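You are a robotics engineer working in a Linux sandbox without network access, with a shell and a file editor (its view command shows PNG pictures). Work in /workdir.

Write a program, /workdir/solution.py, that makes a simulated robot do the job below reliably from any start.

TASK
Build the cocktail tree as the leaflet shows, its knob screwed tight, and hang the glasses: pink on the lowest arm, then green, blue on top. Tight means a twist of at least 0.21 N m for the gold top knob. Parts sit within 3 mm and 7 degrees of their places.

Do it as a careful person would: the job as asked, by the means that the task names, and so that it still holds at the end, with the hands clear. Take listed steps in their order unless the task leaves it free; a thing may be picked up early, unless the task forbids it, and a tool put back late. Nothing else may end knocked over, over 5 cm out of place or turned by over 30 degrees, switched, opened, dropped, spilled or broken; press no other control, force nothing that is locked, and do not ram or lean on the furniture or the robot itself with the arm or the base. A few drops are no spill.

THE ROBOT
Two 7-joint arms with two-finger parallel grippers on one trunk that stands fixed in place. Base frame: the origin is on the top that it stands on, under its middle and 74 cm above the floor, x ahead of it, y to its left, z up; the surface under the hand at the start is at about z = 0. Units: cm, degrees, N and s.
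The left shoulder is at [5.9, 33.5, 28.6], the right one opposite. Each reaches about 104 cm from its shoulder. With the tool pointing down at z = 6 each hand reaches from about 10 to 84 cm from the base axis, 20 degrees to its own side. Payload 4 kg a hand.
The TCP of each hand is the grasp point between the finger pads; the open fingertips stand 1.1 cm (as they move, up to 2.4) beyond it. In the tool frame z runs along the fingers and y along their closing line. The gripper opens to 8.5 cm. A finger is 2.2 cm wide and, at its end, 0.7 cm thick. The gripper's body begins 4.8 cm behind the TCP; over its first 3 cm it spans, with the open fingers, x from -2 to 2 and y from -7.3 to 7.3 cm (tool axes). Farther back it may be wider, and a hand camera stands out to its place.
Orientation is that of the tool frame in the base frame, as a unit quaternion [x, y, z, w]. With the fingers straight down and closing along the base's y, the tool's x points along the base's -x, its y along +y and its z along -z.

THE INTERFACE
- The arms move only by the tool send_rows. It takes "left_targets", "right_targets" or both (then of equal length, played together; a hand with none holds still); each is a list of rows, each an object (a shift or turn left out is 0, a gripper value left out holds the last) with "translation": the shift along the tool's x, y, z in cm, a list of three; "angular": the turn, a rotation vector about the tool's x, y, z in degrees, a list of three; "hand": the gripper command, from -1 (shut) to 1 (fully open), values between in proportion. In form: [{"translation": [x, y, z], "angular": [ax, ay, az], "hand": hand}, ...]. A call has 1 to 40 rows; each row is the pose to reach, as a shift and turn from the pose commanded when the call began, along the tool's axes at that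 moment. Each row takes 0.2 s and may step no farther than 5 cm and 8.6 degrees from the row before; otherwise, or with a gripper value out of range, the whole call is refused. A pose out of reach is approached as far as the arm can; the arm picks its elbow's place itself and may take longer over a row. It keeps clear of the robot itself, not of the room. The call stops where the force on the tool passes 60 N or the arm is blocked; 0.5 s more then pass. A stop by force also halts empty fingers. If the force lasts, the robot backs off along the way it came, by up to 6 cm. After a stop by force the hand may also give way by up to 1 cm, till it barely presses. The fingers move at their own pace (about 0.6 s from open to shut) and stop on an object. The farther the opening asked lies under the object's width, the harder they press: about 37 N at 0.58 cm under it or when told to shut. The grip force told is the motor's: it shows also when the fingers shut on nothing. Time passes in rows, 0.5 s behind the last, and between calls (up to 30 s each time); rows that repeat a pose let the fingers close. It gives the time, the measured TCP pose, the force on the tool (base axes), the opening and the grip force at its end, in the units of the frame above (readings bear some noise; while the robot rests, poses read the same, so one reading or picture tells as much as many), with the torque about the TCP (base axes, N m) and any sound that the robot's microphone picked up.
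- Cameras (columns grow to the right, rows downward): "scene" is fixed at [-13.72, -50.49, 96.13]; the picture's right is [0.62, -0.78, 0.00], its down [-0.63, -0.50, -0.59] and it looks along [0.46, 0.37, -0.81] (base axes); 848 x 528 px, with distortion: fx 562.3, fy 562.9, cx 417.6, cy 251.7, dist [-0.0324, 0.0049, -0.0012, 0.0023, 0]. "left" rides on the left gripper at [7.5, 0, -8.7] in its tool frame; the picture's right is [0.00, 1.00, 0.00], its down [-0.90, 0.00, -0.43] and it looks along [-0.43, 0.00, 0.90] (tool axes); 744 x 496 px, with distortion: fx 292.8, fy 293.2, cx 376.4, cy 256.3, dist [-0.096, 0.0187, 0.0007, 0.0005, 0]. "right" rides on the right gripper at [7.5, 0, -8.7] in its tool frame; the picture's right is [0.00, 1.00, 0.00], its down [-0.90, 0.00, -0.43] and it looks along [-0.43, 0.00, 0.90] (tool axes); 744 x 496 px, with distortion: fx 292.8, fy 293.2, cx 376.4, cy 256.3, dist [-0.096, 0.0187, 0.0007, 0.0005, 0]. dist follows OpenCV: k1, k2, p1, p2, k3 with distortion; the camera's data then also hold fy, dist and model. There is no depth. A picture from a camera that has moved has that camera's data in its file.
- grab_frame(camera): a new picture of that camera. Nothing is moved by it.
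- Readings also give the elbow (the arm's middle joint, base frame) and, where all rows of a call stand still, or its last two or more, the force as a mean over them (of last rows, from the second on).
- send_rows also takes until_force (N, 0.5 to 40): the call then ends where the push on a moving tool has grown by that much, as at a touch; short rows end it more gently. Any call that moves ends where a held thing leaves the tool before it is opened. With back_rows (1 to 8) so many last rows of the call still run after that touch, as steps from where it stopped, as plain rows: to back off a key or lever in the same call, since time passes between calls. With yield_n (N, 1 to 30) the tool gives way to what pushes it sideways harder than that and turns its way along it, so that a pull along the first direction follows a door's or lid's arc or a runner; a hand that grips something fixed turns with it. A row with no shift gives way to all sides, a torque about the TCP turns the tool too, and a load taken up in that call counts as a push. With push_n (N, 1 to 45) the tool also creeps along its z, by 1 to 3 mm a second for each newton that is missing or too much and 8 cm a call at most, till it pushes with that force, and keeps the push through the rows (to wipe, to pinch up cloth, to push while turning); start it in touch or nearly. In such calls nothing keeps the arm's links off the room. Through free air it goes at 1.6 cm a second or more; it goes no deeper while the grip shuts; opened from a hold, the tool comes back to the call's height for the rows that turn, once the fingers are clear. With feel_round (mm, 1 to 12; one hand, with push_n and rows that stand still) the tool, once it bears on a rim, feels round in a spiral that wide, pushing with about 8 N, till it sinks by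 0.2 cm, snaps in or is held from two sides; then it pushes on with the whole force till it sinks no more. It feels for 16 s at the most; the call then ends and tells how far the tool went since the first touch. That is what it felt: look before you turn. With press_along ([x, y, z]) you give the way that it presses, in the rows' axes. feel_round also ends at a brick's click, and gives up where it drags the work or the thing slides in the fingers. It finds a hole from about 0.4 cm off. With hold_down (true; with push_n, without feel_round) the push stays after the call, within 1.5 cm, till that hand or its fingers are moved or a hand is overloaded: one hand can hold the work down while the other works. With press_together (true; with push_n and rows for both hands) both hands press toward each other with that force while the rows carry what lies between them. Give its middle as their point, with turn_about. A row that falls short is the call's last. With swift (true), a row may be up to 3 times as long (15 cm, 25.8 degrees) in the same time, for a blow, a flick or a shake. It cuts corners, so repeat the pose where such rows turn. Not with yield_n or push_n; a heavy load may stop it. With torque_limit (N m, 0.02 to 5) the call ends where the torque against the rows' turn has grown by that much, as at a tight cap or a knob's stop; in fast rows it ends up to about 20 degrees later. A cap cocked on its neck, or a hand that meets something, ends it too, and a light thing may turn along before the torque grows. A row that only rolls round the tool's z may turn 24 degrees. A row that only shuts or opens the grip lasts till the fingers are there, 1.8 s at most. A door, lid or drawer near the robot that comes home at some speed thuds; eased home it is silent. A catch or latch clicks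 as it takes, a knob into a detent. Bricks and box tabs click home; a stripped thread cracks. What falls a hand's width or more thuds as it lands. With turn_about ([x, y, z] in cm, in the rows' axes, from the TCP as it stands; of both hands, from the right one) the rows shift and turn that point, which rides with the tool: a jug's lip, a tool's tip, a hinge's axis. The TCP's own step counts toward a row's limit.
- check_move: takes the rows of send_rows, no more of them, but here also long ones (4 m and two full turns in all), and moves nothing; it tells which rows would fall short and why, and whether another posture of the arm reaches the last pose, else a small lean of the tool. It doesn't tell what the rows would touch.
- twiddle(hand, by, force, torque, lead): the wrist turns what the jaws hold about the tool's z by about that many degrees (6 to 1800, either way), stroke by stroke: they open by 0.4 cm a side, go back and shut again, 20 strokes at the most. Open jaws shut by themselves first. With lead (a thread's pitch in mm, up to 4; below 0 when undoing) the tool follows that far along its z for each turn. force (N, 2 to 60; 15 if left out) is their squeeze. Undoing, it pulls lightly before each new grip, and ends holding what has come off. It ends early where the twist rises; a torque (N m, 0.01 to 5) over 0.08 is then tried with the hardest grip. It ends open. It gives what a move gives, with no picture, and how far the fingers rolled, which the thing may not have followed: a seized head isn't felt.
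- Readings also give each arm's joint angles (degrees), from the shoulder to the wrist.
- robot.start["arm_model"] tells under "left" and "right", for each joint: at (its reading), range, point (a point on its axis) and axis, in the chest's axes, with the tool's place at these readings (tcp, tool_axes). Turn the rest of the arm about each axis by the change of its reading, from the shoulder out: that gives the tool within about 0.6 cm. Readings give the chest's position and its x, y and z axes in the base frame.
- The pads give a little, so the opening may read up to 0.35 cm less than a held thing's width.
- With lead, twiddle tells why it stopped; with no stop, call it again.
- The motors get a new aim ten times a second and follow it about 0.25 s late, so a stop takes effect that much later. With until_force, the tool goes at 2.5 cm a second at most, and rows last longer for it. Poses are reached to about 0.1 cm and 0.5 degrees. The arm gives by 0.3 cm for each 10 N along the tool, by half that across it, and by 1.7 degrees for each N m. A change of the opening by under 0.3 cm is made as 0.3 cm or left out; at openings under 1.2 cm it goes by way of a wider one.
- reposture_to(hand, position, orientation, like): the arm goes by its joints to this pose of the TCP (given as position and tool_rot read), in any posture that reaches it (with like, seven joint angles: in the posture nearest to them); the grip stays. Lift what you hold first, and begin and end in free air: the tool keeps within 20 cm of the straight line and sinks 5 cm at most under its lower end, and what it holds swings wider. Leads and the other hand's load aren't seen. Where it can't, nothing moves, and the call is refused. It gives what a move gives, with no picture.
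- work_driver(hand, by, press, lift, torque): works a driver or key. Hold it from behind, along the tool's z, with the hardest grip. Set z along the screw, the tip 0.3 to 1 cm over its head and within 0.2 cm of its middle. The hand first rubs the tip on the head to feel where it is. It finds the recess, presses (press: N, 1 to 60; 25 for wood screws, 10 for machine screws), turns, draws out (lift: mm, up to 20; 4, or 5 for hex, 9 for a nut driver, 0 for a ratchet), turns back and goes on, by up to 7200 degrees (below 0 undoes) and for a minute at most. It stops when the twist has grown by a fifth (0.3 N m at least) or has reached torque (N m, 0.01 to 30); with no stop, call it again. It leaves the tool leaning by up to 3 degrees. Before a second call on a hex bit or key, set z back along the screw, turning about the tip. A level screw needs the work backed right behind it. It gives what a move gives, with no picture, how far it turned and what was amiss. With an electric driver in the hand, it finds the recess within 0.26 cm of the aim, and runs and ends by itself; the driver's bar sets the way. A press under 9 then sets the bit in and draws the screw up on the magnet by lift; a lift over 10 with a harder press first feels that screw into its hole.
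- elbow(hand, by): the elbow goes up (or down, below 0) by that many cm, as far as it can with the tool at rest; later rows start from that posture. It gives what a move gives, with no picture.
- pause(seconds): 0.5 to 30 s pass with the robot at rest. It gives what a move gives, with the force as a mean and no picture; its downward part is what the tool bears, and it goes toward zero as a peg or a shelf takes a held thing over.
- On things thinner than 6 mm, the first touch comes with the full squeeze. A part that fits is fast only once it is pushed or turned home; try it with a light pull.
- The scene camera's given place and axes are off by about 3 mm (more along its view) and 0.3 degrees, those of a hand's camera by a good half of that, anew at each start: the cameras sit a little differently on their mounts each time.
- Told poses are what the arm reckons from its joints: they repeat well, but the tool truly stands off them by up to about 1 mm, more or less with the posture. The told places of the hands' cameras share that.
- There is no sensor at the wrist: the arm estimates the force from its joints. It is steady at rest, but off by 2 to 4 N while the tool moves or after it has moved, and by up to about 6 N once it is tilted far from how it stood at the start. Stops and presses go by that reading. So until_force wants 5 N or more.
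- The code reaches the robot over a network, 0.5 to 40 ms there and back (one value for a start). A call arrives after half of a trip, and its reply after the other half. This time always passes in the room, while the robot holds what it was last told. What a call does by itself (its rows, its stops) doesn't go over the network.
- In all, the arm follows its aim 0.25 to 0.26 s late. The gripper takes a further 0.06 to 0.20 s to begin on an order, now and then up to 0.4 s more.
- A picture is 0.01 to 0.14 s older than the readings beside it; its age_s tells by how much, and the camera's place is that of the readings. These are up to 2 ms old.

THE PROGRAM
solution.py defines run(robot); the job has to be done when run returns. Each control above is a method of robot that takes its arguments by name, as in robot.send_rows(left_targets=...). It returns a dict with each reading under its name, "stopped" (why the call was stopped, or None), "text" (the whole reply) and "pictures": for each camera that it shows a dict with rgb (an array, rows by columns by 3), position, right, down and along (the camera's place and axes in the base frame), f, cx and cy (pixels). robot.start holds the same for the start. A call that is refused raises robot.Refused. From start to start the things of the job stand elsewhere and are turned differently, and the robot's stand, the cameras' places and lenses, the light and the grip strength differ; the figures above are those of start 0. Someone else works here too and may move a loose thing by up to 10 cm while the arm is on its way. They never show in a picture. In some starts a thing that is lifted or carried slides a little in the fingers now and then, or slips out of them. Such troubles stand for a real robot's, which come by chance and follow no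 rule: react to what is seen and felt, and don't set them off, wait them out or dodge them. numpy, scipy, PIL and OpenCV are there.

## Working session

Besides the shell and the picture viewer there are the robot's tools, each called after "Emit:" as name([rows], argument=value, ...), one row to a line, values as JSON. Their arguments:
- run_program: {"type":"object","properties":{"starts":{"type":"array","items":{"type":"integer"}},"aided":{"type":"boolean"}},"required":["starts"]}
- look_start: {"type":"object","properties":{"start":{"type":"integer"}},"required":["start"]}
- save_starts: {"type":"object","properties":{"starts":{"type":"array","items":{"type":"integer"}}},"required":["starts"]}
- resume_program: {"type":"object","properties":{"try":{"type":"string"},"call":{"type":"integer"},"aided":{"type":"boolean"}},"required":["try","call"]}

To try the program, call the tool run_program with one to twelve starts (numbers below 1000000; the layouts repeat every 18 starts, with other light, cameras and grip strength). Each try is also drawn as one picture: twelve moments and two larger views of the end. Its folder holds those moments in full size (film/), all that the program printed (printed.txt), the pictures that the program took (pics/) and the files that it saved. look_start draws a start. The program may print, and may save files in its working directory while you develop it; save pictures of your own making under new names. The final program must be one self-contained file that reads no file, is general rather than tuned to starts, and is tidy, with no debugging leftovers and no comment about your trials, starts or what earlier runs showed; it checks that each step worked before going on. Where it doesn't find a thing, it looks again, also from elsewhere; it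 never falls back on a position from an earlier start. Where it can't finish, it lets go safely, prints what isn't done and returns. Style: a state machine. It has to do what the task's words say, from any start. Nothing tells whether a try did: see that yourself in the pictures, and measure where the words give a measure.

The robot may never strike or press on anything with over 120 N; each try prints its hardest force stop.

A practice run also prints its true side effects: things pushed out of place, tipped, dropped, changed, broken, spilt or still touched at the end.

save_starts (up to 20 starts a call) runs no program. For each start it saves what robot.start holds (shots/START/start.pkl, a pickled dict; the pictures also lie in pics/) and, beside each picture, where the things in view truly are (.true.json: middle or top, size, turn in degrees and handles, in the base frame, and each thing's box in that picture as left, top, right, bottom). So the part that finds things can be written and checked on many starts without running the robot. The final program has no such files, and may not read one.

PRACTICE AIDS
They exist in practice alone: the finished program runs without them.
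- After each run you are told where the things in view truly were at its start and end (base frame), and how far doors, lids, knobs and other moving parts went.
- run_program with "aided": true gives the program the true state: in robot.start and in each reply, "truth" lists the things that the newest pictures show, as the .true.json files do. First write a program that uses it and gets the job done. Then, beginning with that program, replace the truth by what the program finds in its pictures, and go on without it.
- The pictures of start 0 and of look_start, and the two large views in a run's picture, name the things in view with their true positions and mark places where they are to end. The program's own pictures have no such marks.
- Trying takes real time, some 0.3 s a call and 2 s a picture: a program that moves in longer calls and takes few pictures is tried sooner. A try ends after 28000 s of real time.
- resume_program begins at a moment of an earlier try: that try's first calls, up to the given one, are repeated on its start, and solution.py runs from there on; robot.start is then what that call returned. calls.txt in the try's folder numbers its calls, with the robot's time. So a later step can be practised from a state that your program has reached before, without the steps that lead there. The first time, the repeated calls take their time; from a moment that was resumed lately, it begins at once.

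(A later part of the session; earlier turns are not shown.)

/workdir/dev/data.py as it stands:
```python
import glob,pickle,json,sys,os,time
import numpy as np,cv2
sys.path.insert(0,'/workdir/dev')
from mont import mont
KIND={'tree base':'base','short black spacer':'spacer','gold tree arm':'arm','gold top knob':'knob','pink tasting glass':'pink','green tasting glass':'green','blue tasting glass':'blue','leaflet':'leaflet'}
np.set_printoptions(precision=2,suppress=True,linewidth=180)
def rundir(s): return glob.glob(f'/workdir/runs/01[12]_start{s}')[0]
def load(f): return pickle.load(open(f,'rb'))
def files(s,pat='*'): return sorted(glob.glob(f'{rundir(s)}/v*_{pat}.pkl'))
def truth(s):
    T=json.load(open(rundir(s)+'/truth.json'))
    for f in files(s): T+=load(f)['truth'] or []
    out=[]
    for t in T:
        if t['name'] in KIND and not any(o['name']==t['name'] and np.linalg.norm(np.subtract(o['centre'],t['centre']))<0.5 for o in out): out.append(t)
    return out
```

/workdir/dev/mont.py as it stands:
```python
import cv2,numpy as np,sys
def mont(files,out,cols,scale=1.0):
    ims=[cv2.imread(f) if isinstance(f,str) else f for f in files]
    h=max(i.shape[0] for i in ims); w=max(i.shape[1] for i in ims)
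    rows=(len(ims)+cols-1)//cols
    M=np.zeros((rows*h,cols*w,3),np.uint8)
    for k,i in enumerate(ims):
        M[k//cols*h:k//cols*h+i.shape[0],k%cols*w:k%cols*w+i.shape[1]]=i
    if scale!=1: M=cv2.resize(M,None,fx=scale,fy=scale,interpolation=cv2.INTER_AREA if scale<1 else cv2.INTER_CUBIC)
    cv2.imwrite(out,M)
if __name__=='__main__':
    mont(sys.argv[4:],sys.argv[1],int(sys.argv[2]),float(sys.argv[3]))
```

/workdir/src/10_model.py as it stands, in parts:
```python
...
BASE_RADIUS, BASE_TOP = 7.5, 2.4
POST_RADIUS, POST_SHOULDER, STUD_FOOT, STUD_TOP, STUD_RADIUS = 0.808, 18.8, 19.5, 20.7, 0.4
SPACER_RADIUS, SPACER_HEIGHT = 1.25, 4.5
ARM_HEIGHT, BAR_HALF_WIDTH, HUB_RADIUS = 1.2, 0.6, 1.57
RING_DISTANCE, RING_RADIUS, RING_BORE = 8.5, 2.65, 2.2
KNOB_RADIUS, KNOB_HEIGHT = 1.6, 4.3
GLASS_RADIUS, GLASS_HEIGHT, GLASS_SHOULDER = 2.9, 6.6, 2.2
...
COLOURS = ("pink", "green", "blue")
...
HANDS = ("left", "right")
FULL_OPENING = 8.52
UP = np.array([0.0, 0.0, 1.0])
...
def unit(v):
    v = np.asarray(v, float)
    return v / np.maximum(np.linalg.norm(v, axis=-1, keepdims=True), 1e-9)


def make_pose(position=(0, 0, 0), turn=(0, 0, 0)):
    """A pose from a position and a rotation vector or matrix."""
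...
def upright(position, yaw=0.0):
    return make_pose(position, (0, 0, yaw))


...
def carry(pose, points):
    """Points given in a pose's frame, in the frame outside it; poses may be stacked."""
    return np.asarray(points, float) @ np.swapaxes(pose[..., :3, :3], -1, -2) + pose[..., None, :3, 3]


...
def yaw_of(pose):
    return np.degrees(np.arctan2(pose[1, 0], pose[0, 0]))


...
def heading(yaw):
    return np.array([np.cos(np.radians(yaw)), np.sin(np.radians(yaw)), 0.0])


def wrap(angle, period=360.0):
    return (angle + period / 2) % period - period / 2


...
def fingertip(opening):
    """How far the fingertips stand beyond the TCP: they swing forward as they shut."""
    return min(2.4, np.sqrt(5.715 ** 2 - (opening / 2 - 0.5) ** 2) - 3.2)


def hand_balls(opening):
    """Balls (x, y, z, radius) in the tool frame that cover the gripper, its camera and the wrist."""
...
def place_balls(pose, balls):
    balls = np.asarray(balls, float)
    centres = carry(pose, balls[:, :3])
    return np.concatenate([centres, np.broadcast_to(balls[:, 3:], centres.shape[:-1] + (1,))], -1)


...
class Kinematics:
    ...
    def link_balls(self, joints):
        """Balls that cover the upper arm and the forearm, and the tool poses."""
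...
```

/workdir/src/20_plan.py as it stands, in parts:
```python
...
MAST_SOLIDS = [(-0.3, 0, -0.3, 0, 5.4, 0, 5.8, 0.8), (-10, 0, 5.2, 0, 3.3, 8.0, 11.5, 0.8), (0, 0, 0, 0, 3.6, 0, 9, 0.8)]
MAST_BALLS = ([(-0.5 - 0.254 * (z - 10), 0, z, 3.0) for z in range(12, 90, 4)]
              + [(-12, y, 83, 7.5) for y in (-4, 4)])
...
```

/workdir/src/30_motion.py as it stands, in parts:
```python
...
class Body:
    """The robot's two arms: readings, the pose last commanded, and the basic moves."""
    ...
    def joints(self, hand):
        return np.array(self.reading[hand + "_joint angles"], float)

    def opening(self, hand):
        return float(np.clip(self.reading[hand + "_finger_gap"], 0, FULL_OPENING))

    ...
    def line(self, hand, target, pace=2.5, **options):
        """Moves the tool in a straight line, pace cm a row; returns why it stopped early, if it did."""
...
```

View /workdir/pics/m1.png

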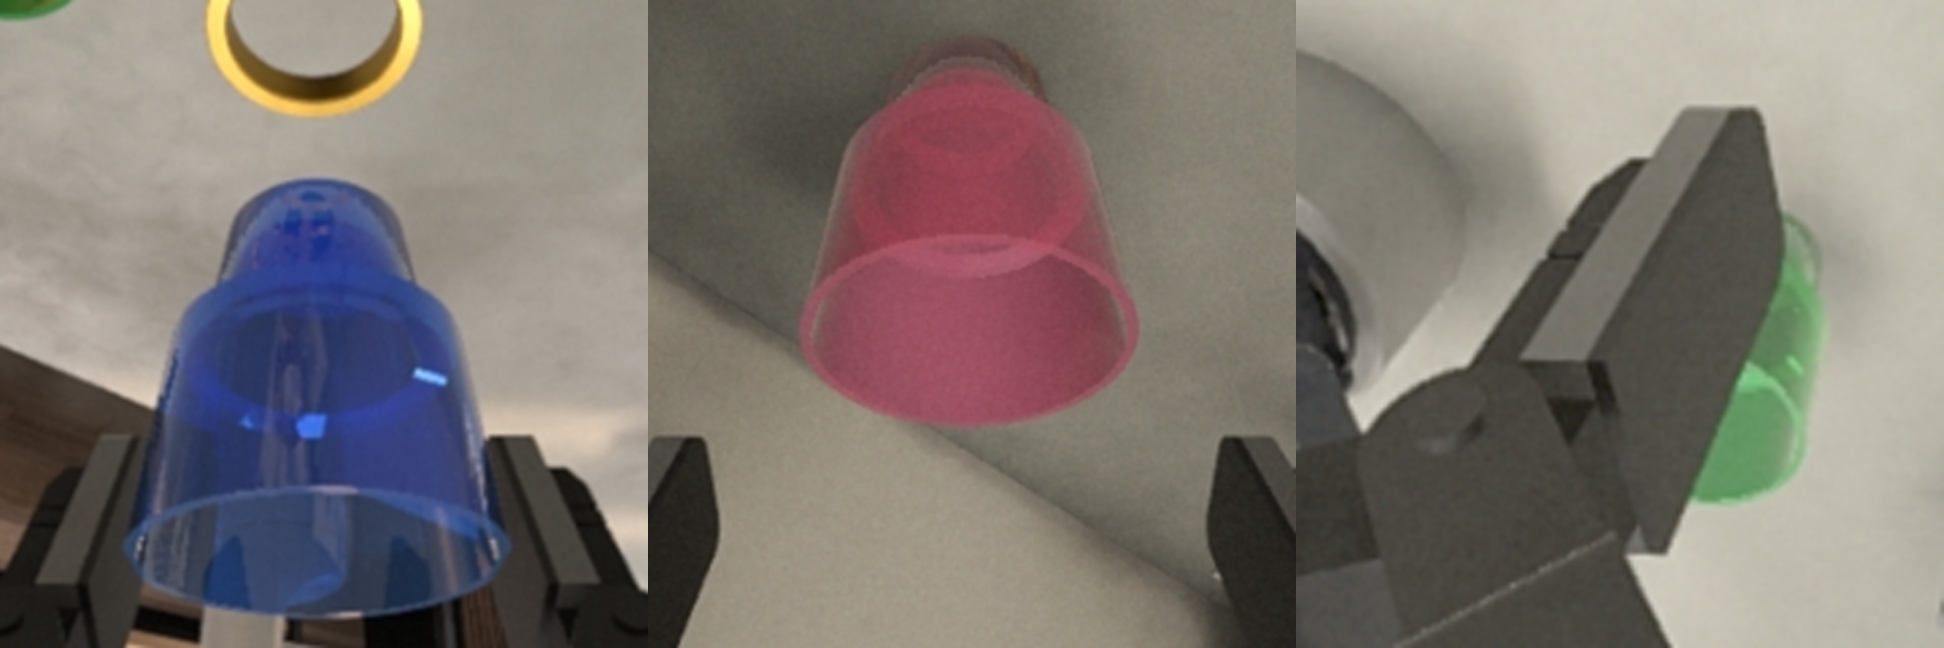

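```bash
cd /workdir && cat > src/15_looks.py <<'EOF'
# ---------------------------------------------------------------- how things look

def polygon(sides):
    """A regular outline of radius 1 with a side facing x."""
    angles = (np.arange(sides) + 0.5) * 2 * np.pi / sides
    return np.stack([np.cos(angles), np.sin(angles)], 1)


def solid(*profile):
    """Closes a profile of (radius, height) over the axis."""
    return [(0, profile[0][1]), *profile, (0, profile[-1][1])]


def tube(bore, radius, height):
    return [(bore, 0), (radius, 0), (radius, height), (bore, height)]


def sweep(colour, outline, profile, pose=np.eye(4)):
    """A closed surface as a grid of corners: an outline, scaled along a profile of (scale, height)."""
    ends = np.array(profile + profile[:1], float)
    levels = np.vstack([np.linspace(first, second, int(np.linalg.norm(second - first) / 2.6) + 1, endpoint=False)
                        for first, second in zip(ends, ends[1:])])
    flat = levels[:, None, :1] * outline
    return colour, carry(pose, np.concatenate([flat, np.broadcast_to(levels[:, None, 1:], flat[..., :1].shape)], -1))


def glass_surfaces(colour):
    return [sweep(colour, polygon(32), solid((1.65, 0), (1.9, GLASS_SHOULDER), (2.45, GLASS_SHOULDER),
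                                             (GLASS_RADIUS, GLASS_HEIGHT)))]


def pad_surfaces(opening):
    """The two finger pads, in the tool frame."""
    bend = np.radians(np.linspace(0, 90, 5))
    corner = np.stack([0.5 + 0.6 * np.cos(bend), 0.6 * np.sin(bend) - 0.6], 1)
    outline = np.vstack([(1.1, -3.7), (1.1, -2.1), corner, corner[::-1] * (-1, 1), (-1.1, -2.1), (-1.1, -3.7)])
    return [sweep("black", outline + (0, 1.8), solid((1, 0), (1, 0.75)), make_pose((0, y, fingertip(opening) - 1.8), (90, 0, 0)))
            for y in (opening / 2 + 0.75, -opening / 2)]


BAR_OUTLINE = polygon(4) * np.sqrt(2) * (ARM_HEIGHT / 2, BAR_HALF_WIDTH)
SURFACES = {
    "base": [sweep("black", polygon(64), solid((BASE_RADIUS, 0), (BASE_RADIUS, BASE_TOP))),
             sweep("gold", polygon(6), solid((POST_RADIUS, BASE_TOP), (POST_RADIUS, POST_SHOULDER), (0.55, STUD_FOOT))),
             sweep("steel", polygon(16), solid((STUD_RADIUS, STUD_FOOT), (STUD_RADIUS, STUD_TOP)))],
    "spacer": [sweep("black", polygon(32), tube(0.87, SPACER_RADIUS, SPACER_HEIGHT))],
    "arm": [sweep("gold", polygon(24), solid((HUB_RADIUS, 0), (HUB_RADIUS, ARM_HEIGHT)))]
    + [sweep("gold", polygon(32), tube(RING_BORE, RING_RADIUS, ARM_HEIGHT), upright((end * RING_DISTANCE, 0, 0)))
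       for end in (-1, 1)]
    + [sweep("gold", BAR_OUTLINE, solid((1, 1.3), (1, 6.1)), make_pose((0, 0, ARM_HEIGHT / 2), (0, 90 * end, 0)))
       for end in (-1, 1)],
    "knob": [sweep("gold", polygon(32), solid((1.2, 0), (1.2, 1.2), (KNOB_RADIUS, 1.5), (KNOB_RADIUS, 3.3), (1.3, 3.85),
                                              (0.7, 4.2), (0.1, KNOB_HEIGHT)))],
    **{colour: glass_surfaces(colour) for colour in COLOURS},
}
TINTS = ("black", "gold", *COLOURS, "steel")


class Mesh:
    """The quads of some surfaces, and the edges between them."""

    def __init__(self, surfaces):
        quads, tints, edges, sides = [], [], [], []
        for colour, grid in surfaces:
            around = np.roll(grid, -1, 1)
            number = len(tints) + np.arange(grid[..., 0].size).reshape(grid.shape[:2])
            quads.append(np.stack([grid, around, np.roll(around, -1, 0), np.roll(grid, -1, 0)], 2).reshape(-1, 4, 3))
            edges += [quads[-1][:, [0, 1]], quads[-1][:, [3, 0]]]
            sides += [np.stack([number, np.roll(number, 1, axis)], -1).reshape(-1, 2) for axis in (0, 1)]
            tints += [TINTS.index(colour)] * number.size
        self.quads, self.tints, self.edges, self.sides = np.vstack(quads), np.array(tints), np.vstack(edges), np.vstack(sides)
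        self.middles = self.quads.mean(1)
        self.normals = np.cross(self.quads[:, 2] - self.quads[:, 0], self.quads[:, 3] - self.quads[:, 1])

    def paint(self, view, pose):
        """A picture of the number of the nearest quad, -1 where there is none; and which quads face the camera."""
        rays = self.middles - carry(np.linalg.inv(pose), [view.origin])
        facing = (rays * self.normals).sum(1) < 0
        order = np.flatnonzero(facing)
        order = order[np.argsort(-np.linalg.norm(rays[order], axis=1))]
        pixels = view.project(carry(pose, self.quads[order]))
        sane = (np.abs(pixels) < 2000).all((1, 2))
        numbers = np.full(view.rgb.shape[:2], -1, np.int32)
        for number, corners in zip(order[sane].tolist(), np.round(pixels[sane] * 16).astype(np.int32)):
            cv2.fillConvexPoly(numbers, corners, number, shift=4)
        return numbers, facing

    def outline(self, view, pose):
        """Points (own frame) along the visible outline, with their outward normals in the picture and their tints."""
        numbers, facing = self.paint(view, pose)
        front = facing[self.sides]
        rim = front[:, 0] != front[:, 1]
        edges = np.where(front[rim, :1, None], self.edges[rim], self.edges[rim, ::-1])
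        ends = view.project(carry(pose, edges))
        run = ends[:, 1] - ends[:, 0]
        lengths = np.where(view.shows(ends).any(1), np.minimum(np.linalg.norm(run, axis=1), 200), 0)
        reached = np.concatenate([[0], np.cumsum(lengths)])
        marks = np.arange(0.5, reached[-1], max(1.5, reached[-1] / 700))
        which = np.searchsorted(reached, marks) - 1
        share = ((marks - reached[which]) / lengths[which])[:, None]
        points = edges[which, 0] + share * (edges[which, 1] - edges[which, 0])
        normals, tints = unit(run[which] @ [[0, 1], [-1, 0]]), self.tints[self.sides[rim][which, 0]]

        beside = view.project(carry(pose, points)) + 1.7 * normals
        behind = numbers[view.index(beside)]
        eye = carry(np.linalg.inv(pose), [view.origin])
        farther = np.linalg.norm(self.middles[behind] - eye, axis=1) > np.linalg.norm(points - eye, axis=1) + 1
        seen = view.shows(beside) & ((behind < 0) | (farther & (self.tints[behind] != tints)))
        return points[seen], normals[seen], tints[seen]


MESHES = {kind: Mesh(surfaces) for kind, surfaces in SURFACES.items()}


EOF
cat > src/40_view.py <<'EOF'
# ---------------------------------------------------------------- pictures

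class View:
    """One picture with its camera."""

    def __init__(self, picture, shift=(0, 0, 0)):
        self.rgb = picture["rgb"]
        self.origin = np.array(picture["position"]) + shift
        self.axes = unit([picture["right"], picture["down"], picture["along"]])
        self.focus = np.array([picture["f"], picture.get("fy", picture["f"])])
        self.centre = np.array([picture["cx"], picture["cy"]])
        self.lens = np.array(picture.get("dist", np.zeros(5)), float)
        self.size = np.array(self.rgb.shape[1::-1])

    def project(self, points):
        """Pixel places of points; those behind the camera land far outside the picture."""
        local = (points - self.origin) @ self.axes.T
        ahead = local[..., 2] > 0.5
        x, y = (np.where(ahead, local[..., k] / np.maximum(local[..., 2], 0.5), 99) for k in (0, 1))
        k1, k2, p1, p2, k3 = self.lens
        square = np.minimum(x * x + y * y, 4)
        gain = 1 + square * (k1 + square * (k2 + square * k3)) + 2 * np.clip(p1 * y + p2 * x, -0.05, 0.05)
        return np.stack([x * gain + p2 * square, y * gain + p1 * square], -1) * self.focus + self.centre

    def shows(self, pixels, border=3):
        return ((pixels >= border) & (pixels <= self.size - 1 - border)).all(-1)

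    def index(self, pixels):
        columns, rows = np.moveaxis(np.clip(np.round(pixels), 0, self.size - 1).astype(int), -1, 0)
        return rows, columns


EOF
cat > dev/lib.py <<'EOF'
from data import *
exec(''.join(open(f).read() for f in sorted(glob.glob('/workdir/src/[1-6]*.py'))))
def tpose(t):
    k=KIND[t['name']]; return k,upright((*t['centre'][:2],t['foot_top_z'][0]),t['yaw'])
def toolof(d,h=None):
    h=h or d['cam']; r=d['reading']; return make_pose(r[h+'_position'],Rotation.from_quat(r[h+'_tool_rot']).as_matrix())
def overlay(view,items,box=None,scale=3,gamma=0.7,pad=14):
    P=[]
    for mesh,pose in items:
        p,n,t=mesh.outline(view,pose); P.append((view.project(carry(pose,p)),n))
    if box is None:
        A=np.vstack([p for p,_ in P]); lo=np.maximum(A.min(0)-pad,0).astype(int); hi=np.minimum(A.max(0)+pad,view.size).astype(int)
    else: lo,hi=np.array(box[:2]),np.array(box[2:])
    if scale>20: scale=scale/max(hi-lo)
    im=cv2.resize((255*(view.rgb[lo[1]:hi[1],lo[0]:hi[0],::-1]/255.)**gamma).astype(np.uint8),None,fx=scale,fy=scale,interpolation=cv2.INTER_CUBIC)
    for p,n in P:
        for q in (p-lo+0.5)*scale-0.5: cv2.circle(im,tuple(np.round(q*8).astype(int).tolist()),6,(255,255,0),-1,cv2.LINE_AA,3)
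    return im
EOF
cat > dev/t1.py <<'EOF'
from lib import *
cols={k:[] for k in ['base','spacer','arm','knob','pink','green','blue','table']}
for s in range(18,36):
    T=[tpose(t) for t in truth(s) if t['name']!='leaflet']
    for f in files(s):
        if 'scene' in f: continue
        d=load(f); v=View(d['pic']); im=v.rgb.astype(float)
        px=v.project(np.array([(x,y,0) for x in range(5,50,2) for y in range(-50,45,2)],float)); px=px[v.shows(px)&(px[:,1]<290)]
        ref=np.median(im[v.index(px)],0)
        cols['table'].append(im[v.index(px)][::8]/ref)
        names={(t['name'],tuple(t['centre'])) for t in d['truth'] if 'box' in t}
        for k,p in T:
            if np.linalg.norm(p[:3,3]-v.origin)>70: continue
            n,_=MESHES[k].paint(v,p); m=(n>=0)
            if k=='base': m&=MESHES[k].tints[n]==0
            m[290:]=0; m=cv2.erode(m.astype(np.uint8),np.ones((4,4)))>0
            if m.sum()>10: c=im[m]/ref; cols[k].append(c[np.random.randint(len(c),size=40)])
W=np.full((700,1500,3),255,np.uint8)
paint=dict(base=(0,0,0),spacer=(120,120,120),arm=(0,160,220),knob=(0,90,140),pink=(180,80,255),green=(0,170,0),blue=(255,60,0),table=(200,200,0))
for k,c in cols.items():
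    c=np.vstack(c); l=np.log(c+0.1); a=l[:,0]-l[:,1]; b=l[:,1]-l[:,2]; br=c.mean(1)
    print(k,'r-g',np.percentile(a,[5,25,50,75,95]),'g-b',np.percentile(b,[5,25,50,75,95]),'br',np.percentile(br,[5,25,50,75,95]))
    for x,y in zip(a,b): cv2.circle(W,(int(370+x*250),int(420-y*250)),1,paint[k],-1)
    for x,y in zip(np.hypot(a,b),br): cv2.circle(W,(int(800+x*400),int(690-y*280)),1,paint[k],-1)
cv2.line(W,(370,0),(370,700),(0,0,0)); cv2.line(W,(0,420),(740,420),(0,0,0)); cv2.line(W,(800,410),(1500,410),(0,0,0))
cv2.imwrite('/workdir/pics/m1.png',W)
EOF
cd dev && time python3 t1.py
```

```text
base r-g [-0.03  0.01  0.02  0.04  0.08] g-b [-0.1  -0.08 -0.05 -0.01  0.06] br [0.15 0.23 0.31 0.45 0.62]
spacer r-g [nan nan nan nan nan] g-b [nan nan nan nan nan] br [nan nan nan nan nan]
numpy/_core/fromnumeric.py:3860: RuntimeWarning: Mean of empty slice.
  return _methods._mean(a, axis=axis, dtype=dtype,
numpy/_core/_methods.py:136: RuntimeWarning: invalid value encountered in divide
  ret = um.true_divide(
Traceback (most recent call last):
  File "/workdir/dev/t1.py", line 23, in <module>
    for x,y in zip(a,b): cv2.circle(W,(int(370+x*250),int(420-y*250)),1,paint[k],-1)
                                       ~~~^^^^^^^^^^^
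ValueError: cannot convert float NaN to integer

real	0m3.033s
user	0m3.041s
sys	0m0.164s
```

View /workdir/pics/m1.png

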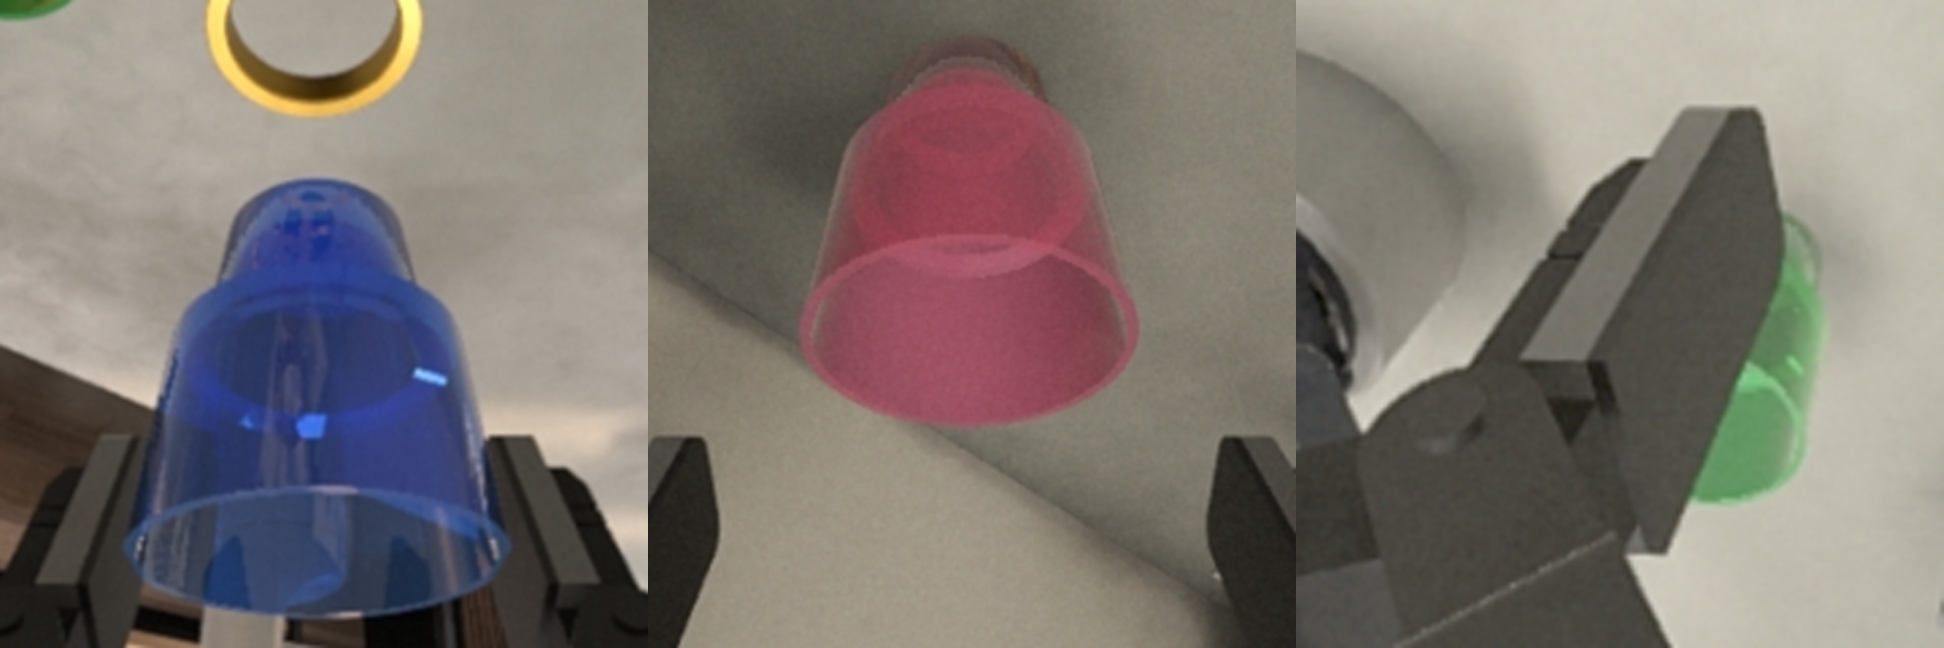

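```bash
cd /workdir/dev && sed -i 's/^        ref=np.median/        if len(px)<20: continue\n        ref=np.median/' t1.py && python3 t1.py
```

```text
base r-g [-0.03  0.01  0.02  0.04  0.08] g-b [-0.1  -0.08 -0.05 -0.01  0.05] br [0.15 0.23 0.31 0.45 0.61]
spacer r-g [-0.05 -0.01  0.01  0.04  0.1 ] g-b [-0.08 -0.02  0.01  0.05  0.12] br [0.03 0.17 0.24 0.38 0.74]
arm r-g [0.02 0.15 0.18 0.21 0.24] g-b [0.12 0.47 0.62 0.73 0.91] br [0.35 0.52 0.68 0.87 1.51]
knob r-g [0.02 0.15 0.19 0.22 0.25] g-b [0.13 0.49 0.69 0.77 0.89] br [0.41 0.53 0.62 0.83 1.65]
pink r-g [0.14 0.38 0.49 0.57 0.71] g-b [-0.28 -0.24 -0.2  -0.14 -0.04] br [0.6  0.71 0.79 0.88 1.05]
green r-g [-0.74 -0.63 -0.52 -0.36 -0.15] g-b [0.11 0.29 0.4  0.48 0.56] br [0.39 0.48 0.58 0.69 0.93]
blue r-g [-0.39 -0.32 -0.26 -0.17 -0.06] g-b [-0.68 -0.53 -0.47 -0.37 -0.15] br [0.53 0.63 0.72 0.82 0.97]
table r-g [-0.07 -0.02 -0.    0.01  0.11] g-b [-0.08 -0.01  0.    0.01  0.24] br [0.39 0.83 1.   1.09 1.25]
```

View /workdir/pics/m1.png

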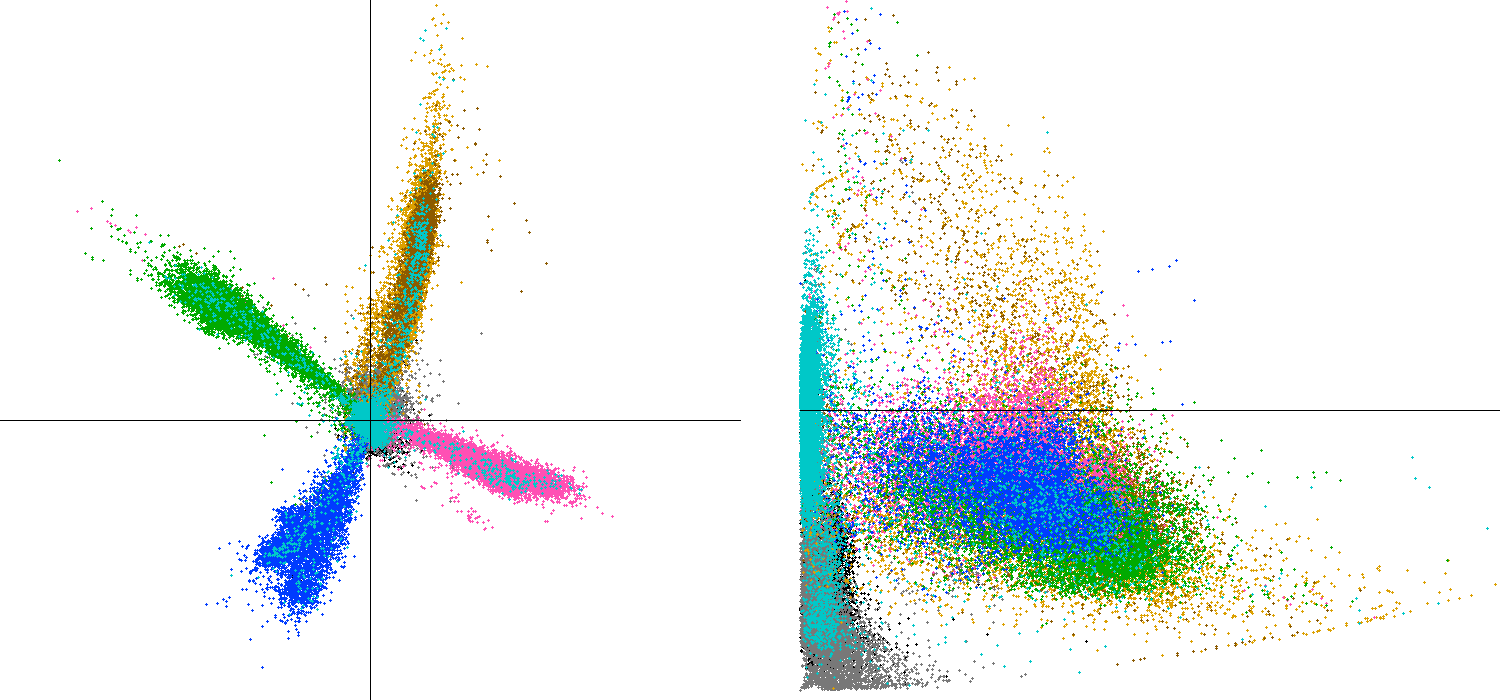

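```bash
cd /workdir && cat > src/40_view.py <<'EOF'
# ---------------------------------------------------------------- pictures

HUES = {"gold": 74.0, "pink": -22.0, "green": 143.0, "blue": -119.0}    # in the plane log(R / G), log(G / B)
BLACK, NO_TINT = TINTS.index("black"), -1


def tinted(balls, tint=NO_TINT):
    balls = np.asarray(balls, float).reshape(-1, 4)
    return np.hstack([balls, np.full((len(balls), 1), tint)])


class View:
    """One picture, its camera, and for each tint how much each pixel looks like it."""

    def __init__(self, picture, shift=(0, 0, 0), blockers=tinted([])):
        """blockers are the tinted balls that covered the robot when the picture was taken."""
        self.rgb, self.blockers = np.ascontiguousarray(picture["rgb"]), blockers
        self.origin = np.array(picture["position"]) + shift
        self.axes = unit([picture["right"], picture["down"], picture["along"]])
        self.focus = np.array([picture["f"], picture.get("fy", picture["f"])])
        self.centre = np.array([picture["cx"], picture["cy"]])
        self.lens = np.array(picture.get("dist", np.zeros(5)), float)
        self.size = np.array(self.rgb.shape[1::-1])

        some = self.rgb[::6, ::6].reshape(-1, 3) + 1.0
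        some = some[some[:, 1] > 0.55 * np.percentile(some[:, 1], 75)]
        neutral = np.median(some[:, 1]) * np.median(some / some[:, 1:2], 0)
        relative = cv2.GaussianBlur(self.rgb.astype(np.float32), (0, 0), 0.6) / neutral.astype(np.float32)
        red, green, blue = np.moveaxis(np.log(relative + 0.1), -1, 0)
        self.brightness = relative.mean(-1)
        looks = {}
        for tint, hue in HUES.items():
            cos, sin, _ = heading(hue).astype(np.float32)
            along, across = (red - green) * cos + (green - blue) * sin, (red - green) * sin - (green - blue) * cos
            looks[tint] = (along - 1.2 * np.abs(across) - 0.06) / 0.26
        colourful = np.clip(np.maximum.reduce(list(looks.values())), 0, 1)
        surround = cv2.medianBlur(np.clip(100 * self.brightness[::4, ::4], 0, 255).astype(np.uint8), 21)
        surround = cv2.resize(surround, tuple(self.size)).astype(np.float32) / 100
        glare = np.clip((self.brightness / np.maximum(surround, 0.7) - 1.2) / 0.25, 0, 1)
        looks["black"] = np.clip((0.9 - self.brightness / np.clip(surround, 0.75, 1.3)) / 0.6, 0, 1) * (1 - colourful)
        looks["gold"] = np.maximum(looks["gold"], glare)
        looks["steel"] = glare
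        self.looks = [(255 * np.clip(looks[tint], 0, 1)).astype(np.uint8) for tint in TINTS]

    def project(self, points):
        """Pixel places of points; those behind the camera land far outside the picture."""
        local = (points - self.origin) @ self.axes.T
        ahead = local[..., 2] > 0.5
        x, y = (np.where(ahead, local[..., k] / np.maximum(local[..., 2], 0.5), 99) for k in (0, 1))
        k1, k2, p1, p2, k3 = self.lens
        square = np.minimum(x * x + y * y, 4)
        gain = 1 + square * (k1 + square * (k2 + square * k3)) + 2 * np.clip(p1 * y + p2 * x, -0.05, 0.05)
        return np.stack([x * gain + p2 * square, y * gain + p1 * square], -1) * self.focus + self.centre

    def shows(self, pixels, border=3):
        return ((pixels >= border) & (pixels <= self.size - 1 - border)).all(-1)

    def index(self, pixels):
        columns, rows = np.moveaxis(np.clip(np.round(pixels), 0, self.size - 1).astype(int), -1, 0)
        return rows, columns

    def sample(self, image, pixels):
        """An image's values at a grid of pixel places."""
        places = np.clip(pixels, -1, self.size).astype(np.float32)
        return cv2.remap(image, places, None, cv2.INTER_LINEAR, borderMode=cv2.BORDER_REPLICATE).astype(np.float32)

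    def clear(self, points, others, tints=None):
        """Which points no ball hides, nor, if their tints are given, backs with the same tint."""
        balls = np.vstack([self.blockers, others])
        centres, rays = balls[:, :3] - self.origin, unit(points - self.origin)
        ranges = np.linalg.norm(centres, axis=1)
        widths = np.arcsin(np.minimum(balls[:, 3] / ranges, 1)) + 2 / self.focus[0]
        middle = unit(rays.sum(0))
        spread = np.arccos(np.clip(rays @ middle, -1, 1).min(initial=1))
        near = (ranges > balls[:, 3] + 0.5) & (np.arccos(np.clip(centres @ middle / ranges, -1, 1)) < spread + widths)
        met = rays @ unit(centres[near]).T > np.cos(widths[near])
        matters = (ranges - 0.5 * balls[:, 3])[near] < np.linalg.norm(points - self.origin, axis=1)[:, None]
        if tints is not None:
            matters |= balls[near, 4] == tints[:, None]
        return ~(met & matters).any(1)

    def across(self, pixels, normals, tints, offsets):
        """How much like its own tint the picture looks along each normal, from 0 to 1."""
        places = pixels[:, None] + offsets[:, None] * normals[:, None]
        values = np.zeros(places.shape[:2], np.float32)
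        for tint in np.unique(tints):
            values[tints == tint] = self.sample(self.looks[tint], places[tints == tint]) / 255
        return values

    def edges(self, pixels, normals, tints, reach):
        """For points of an outline: how far outward the picture's edge lies, in pixels, and how plain it is."""
        offsets = np.arange(-reach - 2, reach + 2.01, 0.5)
        values = self.across(pixels, normals, tints, offsets)
        drop = np.maximum(values[:, :-8] + values[:, 2:-6] - values[:, 6:-2] - values[:, 8:], 0) / 2
        offsets = offsets[4:-4]
        nearness = np.exp(-(offsets / reach) ** 2)
        if reach > FINE_REACH:
            best = (drop * nearness).argmax(1)
            return offsets[best], drop[np.arange(len(best)), best]
        sides = [self.sample(self.rgb, pixels[:, None] + (offsets + half)[:, None] * normals[:, None]) for half in (-0.5, 0.5)]
        weights = (np.linalg.norm(sides[1] - sides[0], axis=-1) ** 2 * np.minimum(drop, 0.4)) ** 1.5 * nearness
        return weights @ offsets / (weights.sum(1) + 1e-6), drop.max(1)


FINE_REACH = 3.0


def visible_outline(mesh, pose, view, others):
    """The part of a mesh's outline that nothing hides: points (own frame), pixels, normals and tints."""
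    points, normals, tints = mesh.outline(view, pose)
    seen = view.clear(carry(pose, points), others, tints)
    return points[seen], view.project(carry(pose, points[seen])), normals[seen], tints[seen]


def fit(mesh, pose, views, spread, others=tinted([]), search=1.0, axes=np.eye(3)):
    """The pose that lays a mesh's outline on the edges in the views.

    spread tells how far the given pose may be off along and about the axes, search how far to look for edges.
    """
    pivot = make_pose(carry(pose, [mesh.pivot])[0], axes)
    spread, state = np.array(spread, float), np.zeros(6)

    def posed(state):
        return pivot @ make_pose(state[:3] * spread[:3], state[3:] * spread[3:]) @ np.linalg.inv(pivot) @ pose

    for share in (1, 0.6, 0.3, 0, 0, 0):
        now, parts = posed(state), []
        nudged = np.array([posed(state + step) for step in 0.01 * np.eye(6)])
        for view in views:
            points, pixels, normals, tints = visible_outline(mesh, now, view, others)
            if len(points) < 8:
                continue
            scale = view.focus[0] / np.median(np.linalg.norm(carry(now, points) - view.origin, axis=1))
            reach = np.clip(np.round(share * search * scale), FINE_REACH + (share > 0.5), 30)
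            offsets, plain = view.edges(pixels, normals, tints, reach)
            rates = ((view.project(carry(nudged, points)) - pixels) * normals).sum(-1).T / 0.01
            noise = 0.25 if reach == FINE_REACH else 0.12 * reach
            parts.append((rates / noise, offsets / noise, np.clip(2.5 * plain - 0.25, 0, 1) * min(1, 60 / len(points))))
        if not parts:
            break
        rates, offsets, trust = (np.concatenate(part) for part in zip(*parts))
        step = np.zeros(6)
        for softness in (16, 8, 4, 2, 2):
            weighted = rates.T * trust / (1 + ((offsets - rates @ step) / softness) ** 2) ** 2
            step = np.linalg.solve(weighted @ rates + np.eye(6), weighted @ offsets - state)
        state = state + step
    return posed(state)


def agreement(mesh, pose, view, others=tinted([])):
    """The share of a mesh's visible outline that the picture bears out, and that outline's length in cm."""
    points, pixels, normals, tints = visible_outline(mesh, pose, view, others)
    if len(points) < 8:
        return 0.0, 0.0
    scale = view.focus[0] / np.median(np.linalg.norm(carry(pose, points) - view.origin, axis=1))
    values = view.across(pixels, normals, tints, np.array([-1, -0.5, 0.5, 1]) * (2.2 + 0.12 * scale))
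    drop = values[:, :2].max(1) - values[:, 2:].min(1)
    return np.clip((drop - 0.1) / 0.3, 0, 1).mean(), len(points) * OUTLINE_STEP / scale


EOF
python3 - <<'EOF'
s=open('/workdir/src/15_looks.py').read()
s=s.replace("marks = np.arange(0.5, reached[-1], max(1.5, reached[-1] / 700))","marks = np.arange(0.5, reached[-1], OUTLINE_STEP)")
s=s.replace('TINTS = ("black", "gold", *COLOURS, "steel")','TINTS = ("black", "gold", *COLOURS, "steel")\nOUTLINE_STEP = 1.5      # pixels')
s=s.replace("        self.middles = self.quads.mean(1)\n","        self.middles = self.quads.mean(1)\n        self.pivot = (self.middles.min(0) + self.middles.max(0)) / 2\n")
open('/workdir/src/15_looks.py','w').write(s)
EOF
cat > dev/t2.py <<'EOF'
from lib import *
pads=Mesh(pad_surfaces(FULL_OPENING)); D=[]; ims=[]
for s in range(18,36):
    st=load(rundir(s)+'/start.pkl')
    for h in HANDS:
        ds=[dict(pic=st['pictures'][h],reading=st,cam=h)]+[load(f) for f in files(s,'[AB]_'+h)]
        out=[]
        for d in ds:
            v=View(d['pic']); T=toolof(d)
            P=fit(pads,T,[v],(0.3,0.3,0.3,0,0,0),pad_blockers(T) if 0 else tinted(place_balls(T,[(0,y,-3,1.7) for y in (-6,6)]+[(0,y,-0.9,1.25) for y in (-5.7,5.7)]),BLACK),search=0.6)
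            out.append((np.linalg.inv(T)@P)[:3,3])
        D.append(out)
        if len(ims)<4 and s%3==0: ims.append(overlay(v,[(pads,P)],box=(170,270,580,420),scale=2.2))
D=np.array(D); print('mean',D.mean((0,1)).round(3),'sd between',D.mean(1).std(0).round(3),'sd within',D.std(1).mean(0).round(3),'max within',D.std(1).max(0).round(3))
mont(ims,'/workdir/pics/m1.png',2)
EOF
cd dev && time python3 t2.py
```

```text
mean [ 0.06 -0.02 -0.02] sd between [0.12 0.12 0.21] sd within [0.01 0.01 0.01] max within [0.03 0.03 0.03]
real	0m4.102s
user	0m3.741s
sys	0m0.558s
```

View /workdir/pics/m1.png

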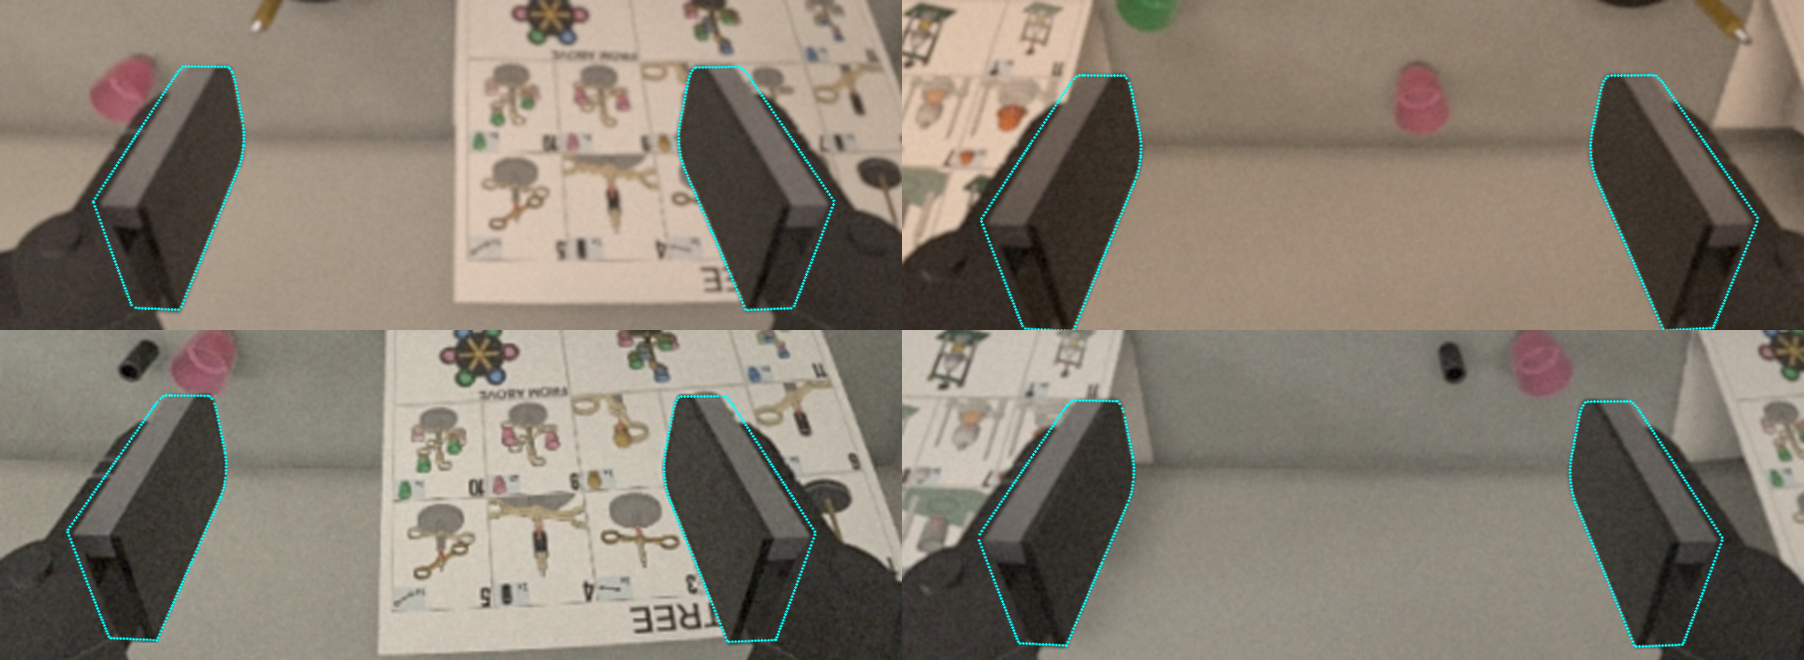

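```bash
cd /workdir && python3 - <<'EOF'
s=open('/workdir/src/15_looks.py').read()
s=s.replace("solid((1, 0), (1, 0.75))","solid((1, 0), (1, 0.7))").replace("opening / 2 + 0.75, -opening","opening / 2 + 0.7, -opening")
open('/workdir/src/15_looks.py','w').write(s)
EOF
cat > src/45_eyes.py <<'EOF'
def balls_in(solids):
    """Balls that fill upright rounded slabs."""
    return [(x, y, z, 1.08 * radius) for x0, y0, x1, y1, radius, bottom, top, _ in solids
            for x, y in np.linspace((x0, y0), (x1, y1), int(np.hypot(x1 - x0, y1 - y0) / radius * 1.5) + 1)
            for z in np.linspace(bottom, top, int((top - bottom) / radius * 1.5) + 3)[1:-1]]


class Eyes:
    """Takes pictures. Each hand's camera is set right by where it sees its own finger pads."""
    PAD_BACKS = [(0, side * y, z, radius) for side in (-1, 1) for y, z, radius in ((6, -3, 1.7), (5.7, -0.9, 1.25))]

    def __init__(self, body):
        self.body, self.mount = body, {hand: np.zeros(3) for hand in HANDS}

    def calibrate(self, hand, picture):
        tool = self.body.tool(hand)
        seen = fit(Mesh(pad_surfaces(FULL_OPENING)), tool, [View(picture)], (0.3, 0.3, 0.3, 0, 0, 0),
                   tinted(place_balls(tool, self.PAD_BACKS), BLACK), search=0.6)
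        self.mount[hand] = -(np.linalg.inv(tool) @ seen)[:3, 3]

    def view(self, camera, picture):
        body = self.body
        blockers = [tinted(balls_in(body.columns())), tinted(MAST_BALLS + balls_in(MAST_SOLIDS), BLACK)]
        for hand in HANDS:
            blockers.append(tinted(body.kinematics[hand].link_balls(body.joints(hand))[0][0]))
            blockers.append(tinted(place_balls(body.tool(hand), hand_balls(body.opening(hand)) + (0, 0, 0, 0.2)), BLACK))
        shift = body.tool(camera)[:3, :3] @ self.mount[camera] if camera in HANDS else np.zeros(3)
        return View(picture, shift, np.vstack(blockers))

    def look(self, camera):
        return self.view(camera, self.body.robot.grab_frame(camera=camera)["pictures"][camera])


EOF
cat >> dev/lib.py <<'EOF'
class Fake: pass
class Rig:
    def __init__(s,st):
        r=Fake(); r.start=st; s.body=Body(r); s.eyes=Eyes(s.body); s.st=st
        for h in HANDS: s.eyes.calibrate(h,st['pictures'][h])
    def view(s,d):
        s.body.reading=d['reading']; return s.eyes.view(d['cam'],d['pic'])
    def start_views(s):
        s.body.reading=s.st; return [s.eyes.view(c,s.st['pictures'][c]) for c in ('left','right','scene')]
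EOF
cat > dev/t3.py <<'EOF'
from lib import *
R={}; ims={}
for s in range(18,36):
    rig=Rig(load(rundir(s)+'/start.pkl')); T=[tpose(t) for t in truth(s) if t['name']!='leaflet']
    for f in files(s,'*hover*')+files(s,'post*'):
        d=load(f); v=rig.view(d); name=os.path.basename(f).split('_')[1]; kind='base' if 'post' in name else name; tool=toolof(d)
        k,P=min([t for t in T if t[0]==kind],key=lambda t:np.linalg.norm(t[1][:2,3]-tool[:2,3]))
        yaw=3 if kind in('arm','base') else 0
        P0=P@upright((0.4,-0.3,0),yaw)
        A=fit(MESHES[k],P0,[v],(2,2,0,0,0,10*yaw)); B=fit(MESHES[k],A,[v],(2,2,2,0,0,10*yaw),search=0.2)
        ray=unit(P[:3,3]-v.origin); h=unit(tool[:3,0]*(1,1,0)); l=np.cross(UP,h)
        e=A[:3,3]-P[:3,3]; e2=B[:3,3]-P[:3,3]
        R.setdefault(name,[]).append([e@h,e@l,wrap(yaw_of(A)-yaw_of(P)),e2@h,e2@l,e2[2],100*(e2@ray)/np.linalg.norm(P[:3,3]-v.origin),*agreement(MESHES[k],A,v)])
        if len(ims.setdefault(name,[]))<2 and s%4==0: ims[name].append(overlay(v,[(MESHES[k],A)],scale=420))
for n,r in R.items():
    r=np.array(r); print(n,len(r),'mean',r.mean(0),'sd',r.std(0))
mont(sum([ims[n] for n in ('spacer','arm','knob','pink','blue','post')],[]),'/workdir/pics/m1.png',4)
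EOF
cd dev && time python3 t3.py
```

```text
spacer 18 mean [-0.04  0.02  0.   -0.2   0.02 -0.19  1.4   0.95 14.82] sd [0.12 0.09 0.   0.13 0.09 0.12 0.77 0.05 0.05]
arm 15 mean [-0.06  0.04 -0.18 -0.06  0.04  0.    0.12  1.   67.48] sd [0.12 0.08 0.33 0.09 0.08 0.07 0.23 0.   4.  ]
knob 10 mean [ 0.    0.03  0.   -0.11  0.03 -0.28  1.24  1.   12.83] sd [0.09 0.08 0.   0.1  0.08 0.2  0.79 0.   0.29]
pink 18 mean [-0.1   0.02  0.   -0.19  0.02 -0.11  0.76  1.   23.42] sd [0.11 0.09 0.   0.12 0.09 0.1  0.5  0.01 0.14]
green 17 mean [-0.08  0.01  0.   -0.23  0.01 -0.16  1.01  0.99 23.36] sd [0.14 0.09 0.   0.19 0.09 0.14 0.7  0.01 0.18]
blue 18 mean [-0.07  0.04  0.   -0.23  0.03 -0.17  1.03  0.96 23.37] sd [0.08 0.09 0.   0.16 0.1  0.15 0.72 0.03 0.15]
posthigh 18 mean [ 0.    0.02  4.69  0.02  0.02 -0.21  0.54  1.   69.62] sd [0.1  0.06 2.67 0.11 0.07 0.07 0.18 0.01 0.18]
post 18 mean [-0.02 -0.    0.69  0.    0.01 -0.21  0.79  0.89 82.66] sd [0.07 0.06 0.86 0.09 0.06 0.06 0.21 0.02 1.31]
real	0m8.958s
user	0m8.372s
sys	0m0.800s
```

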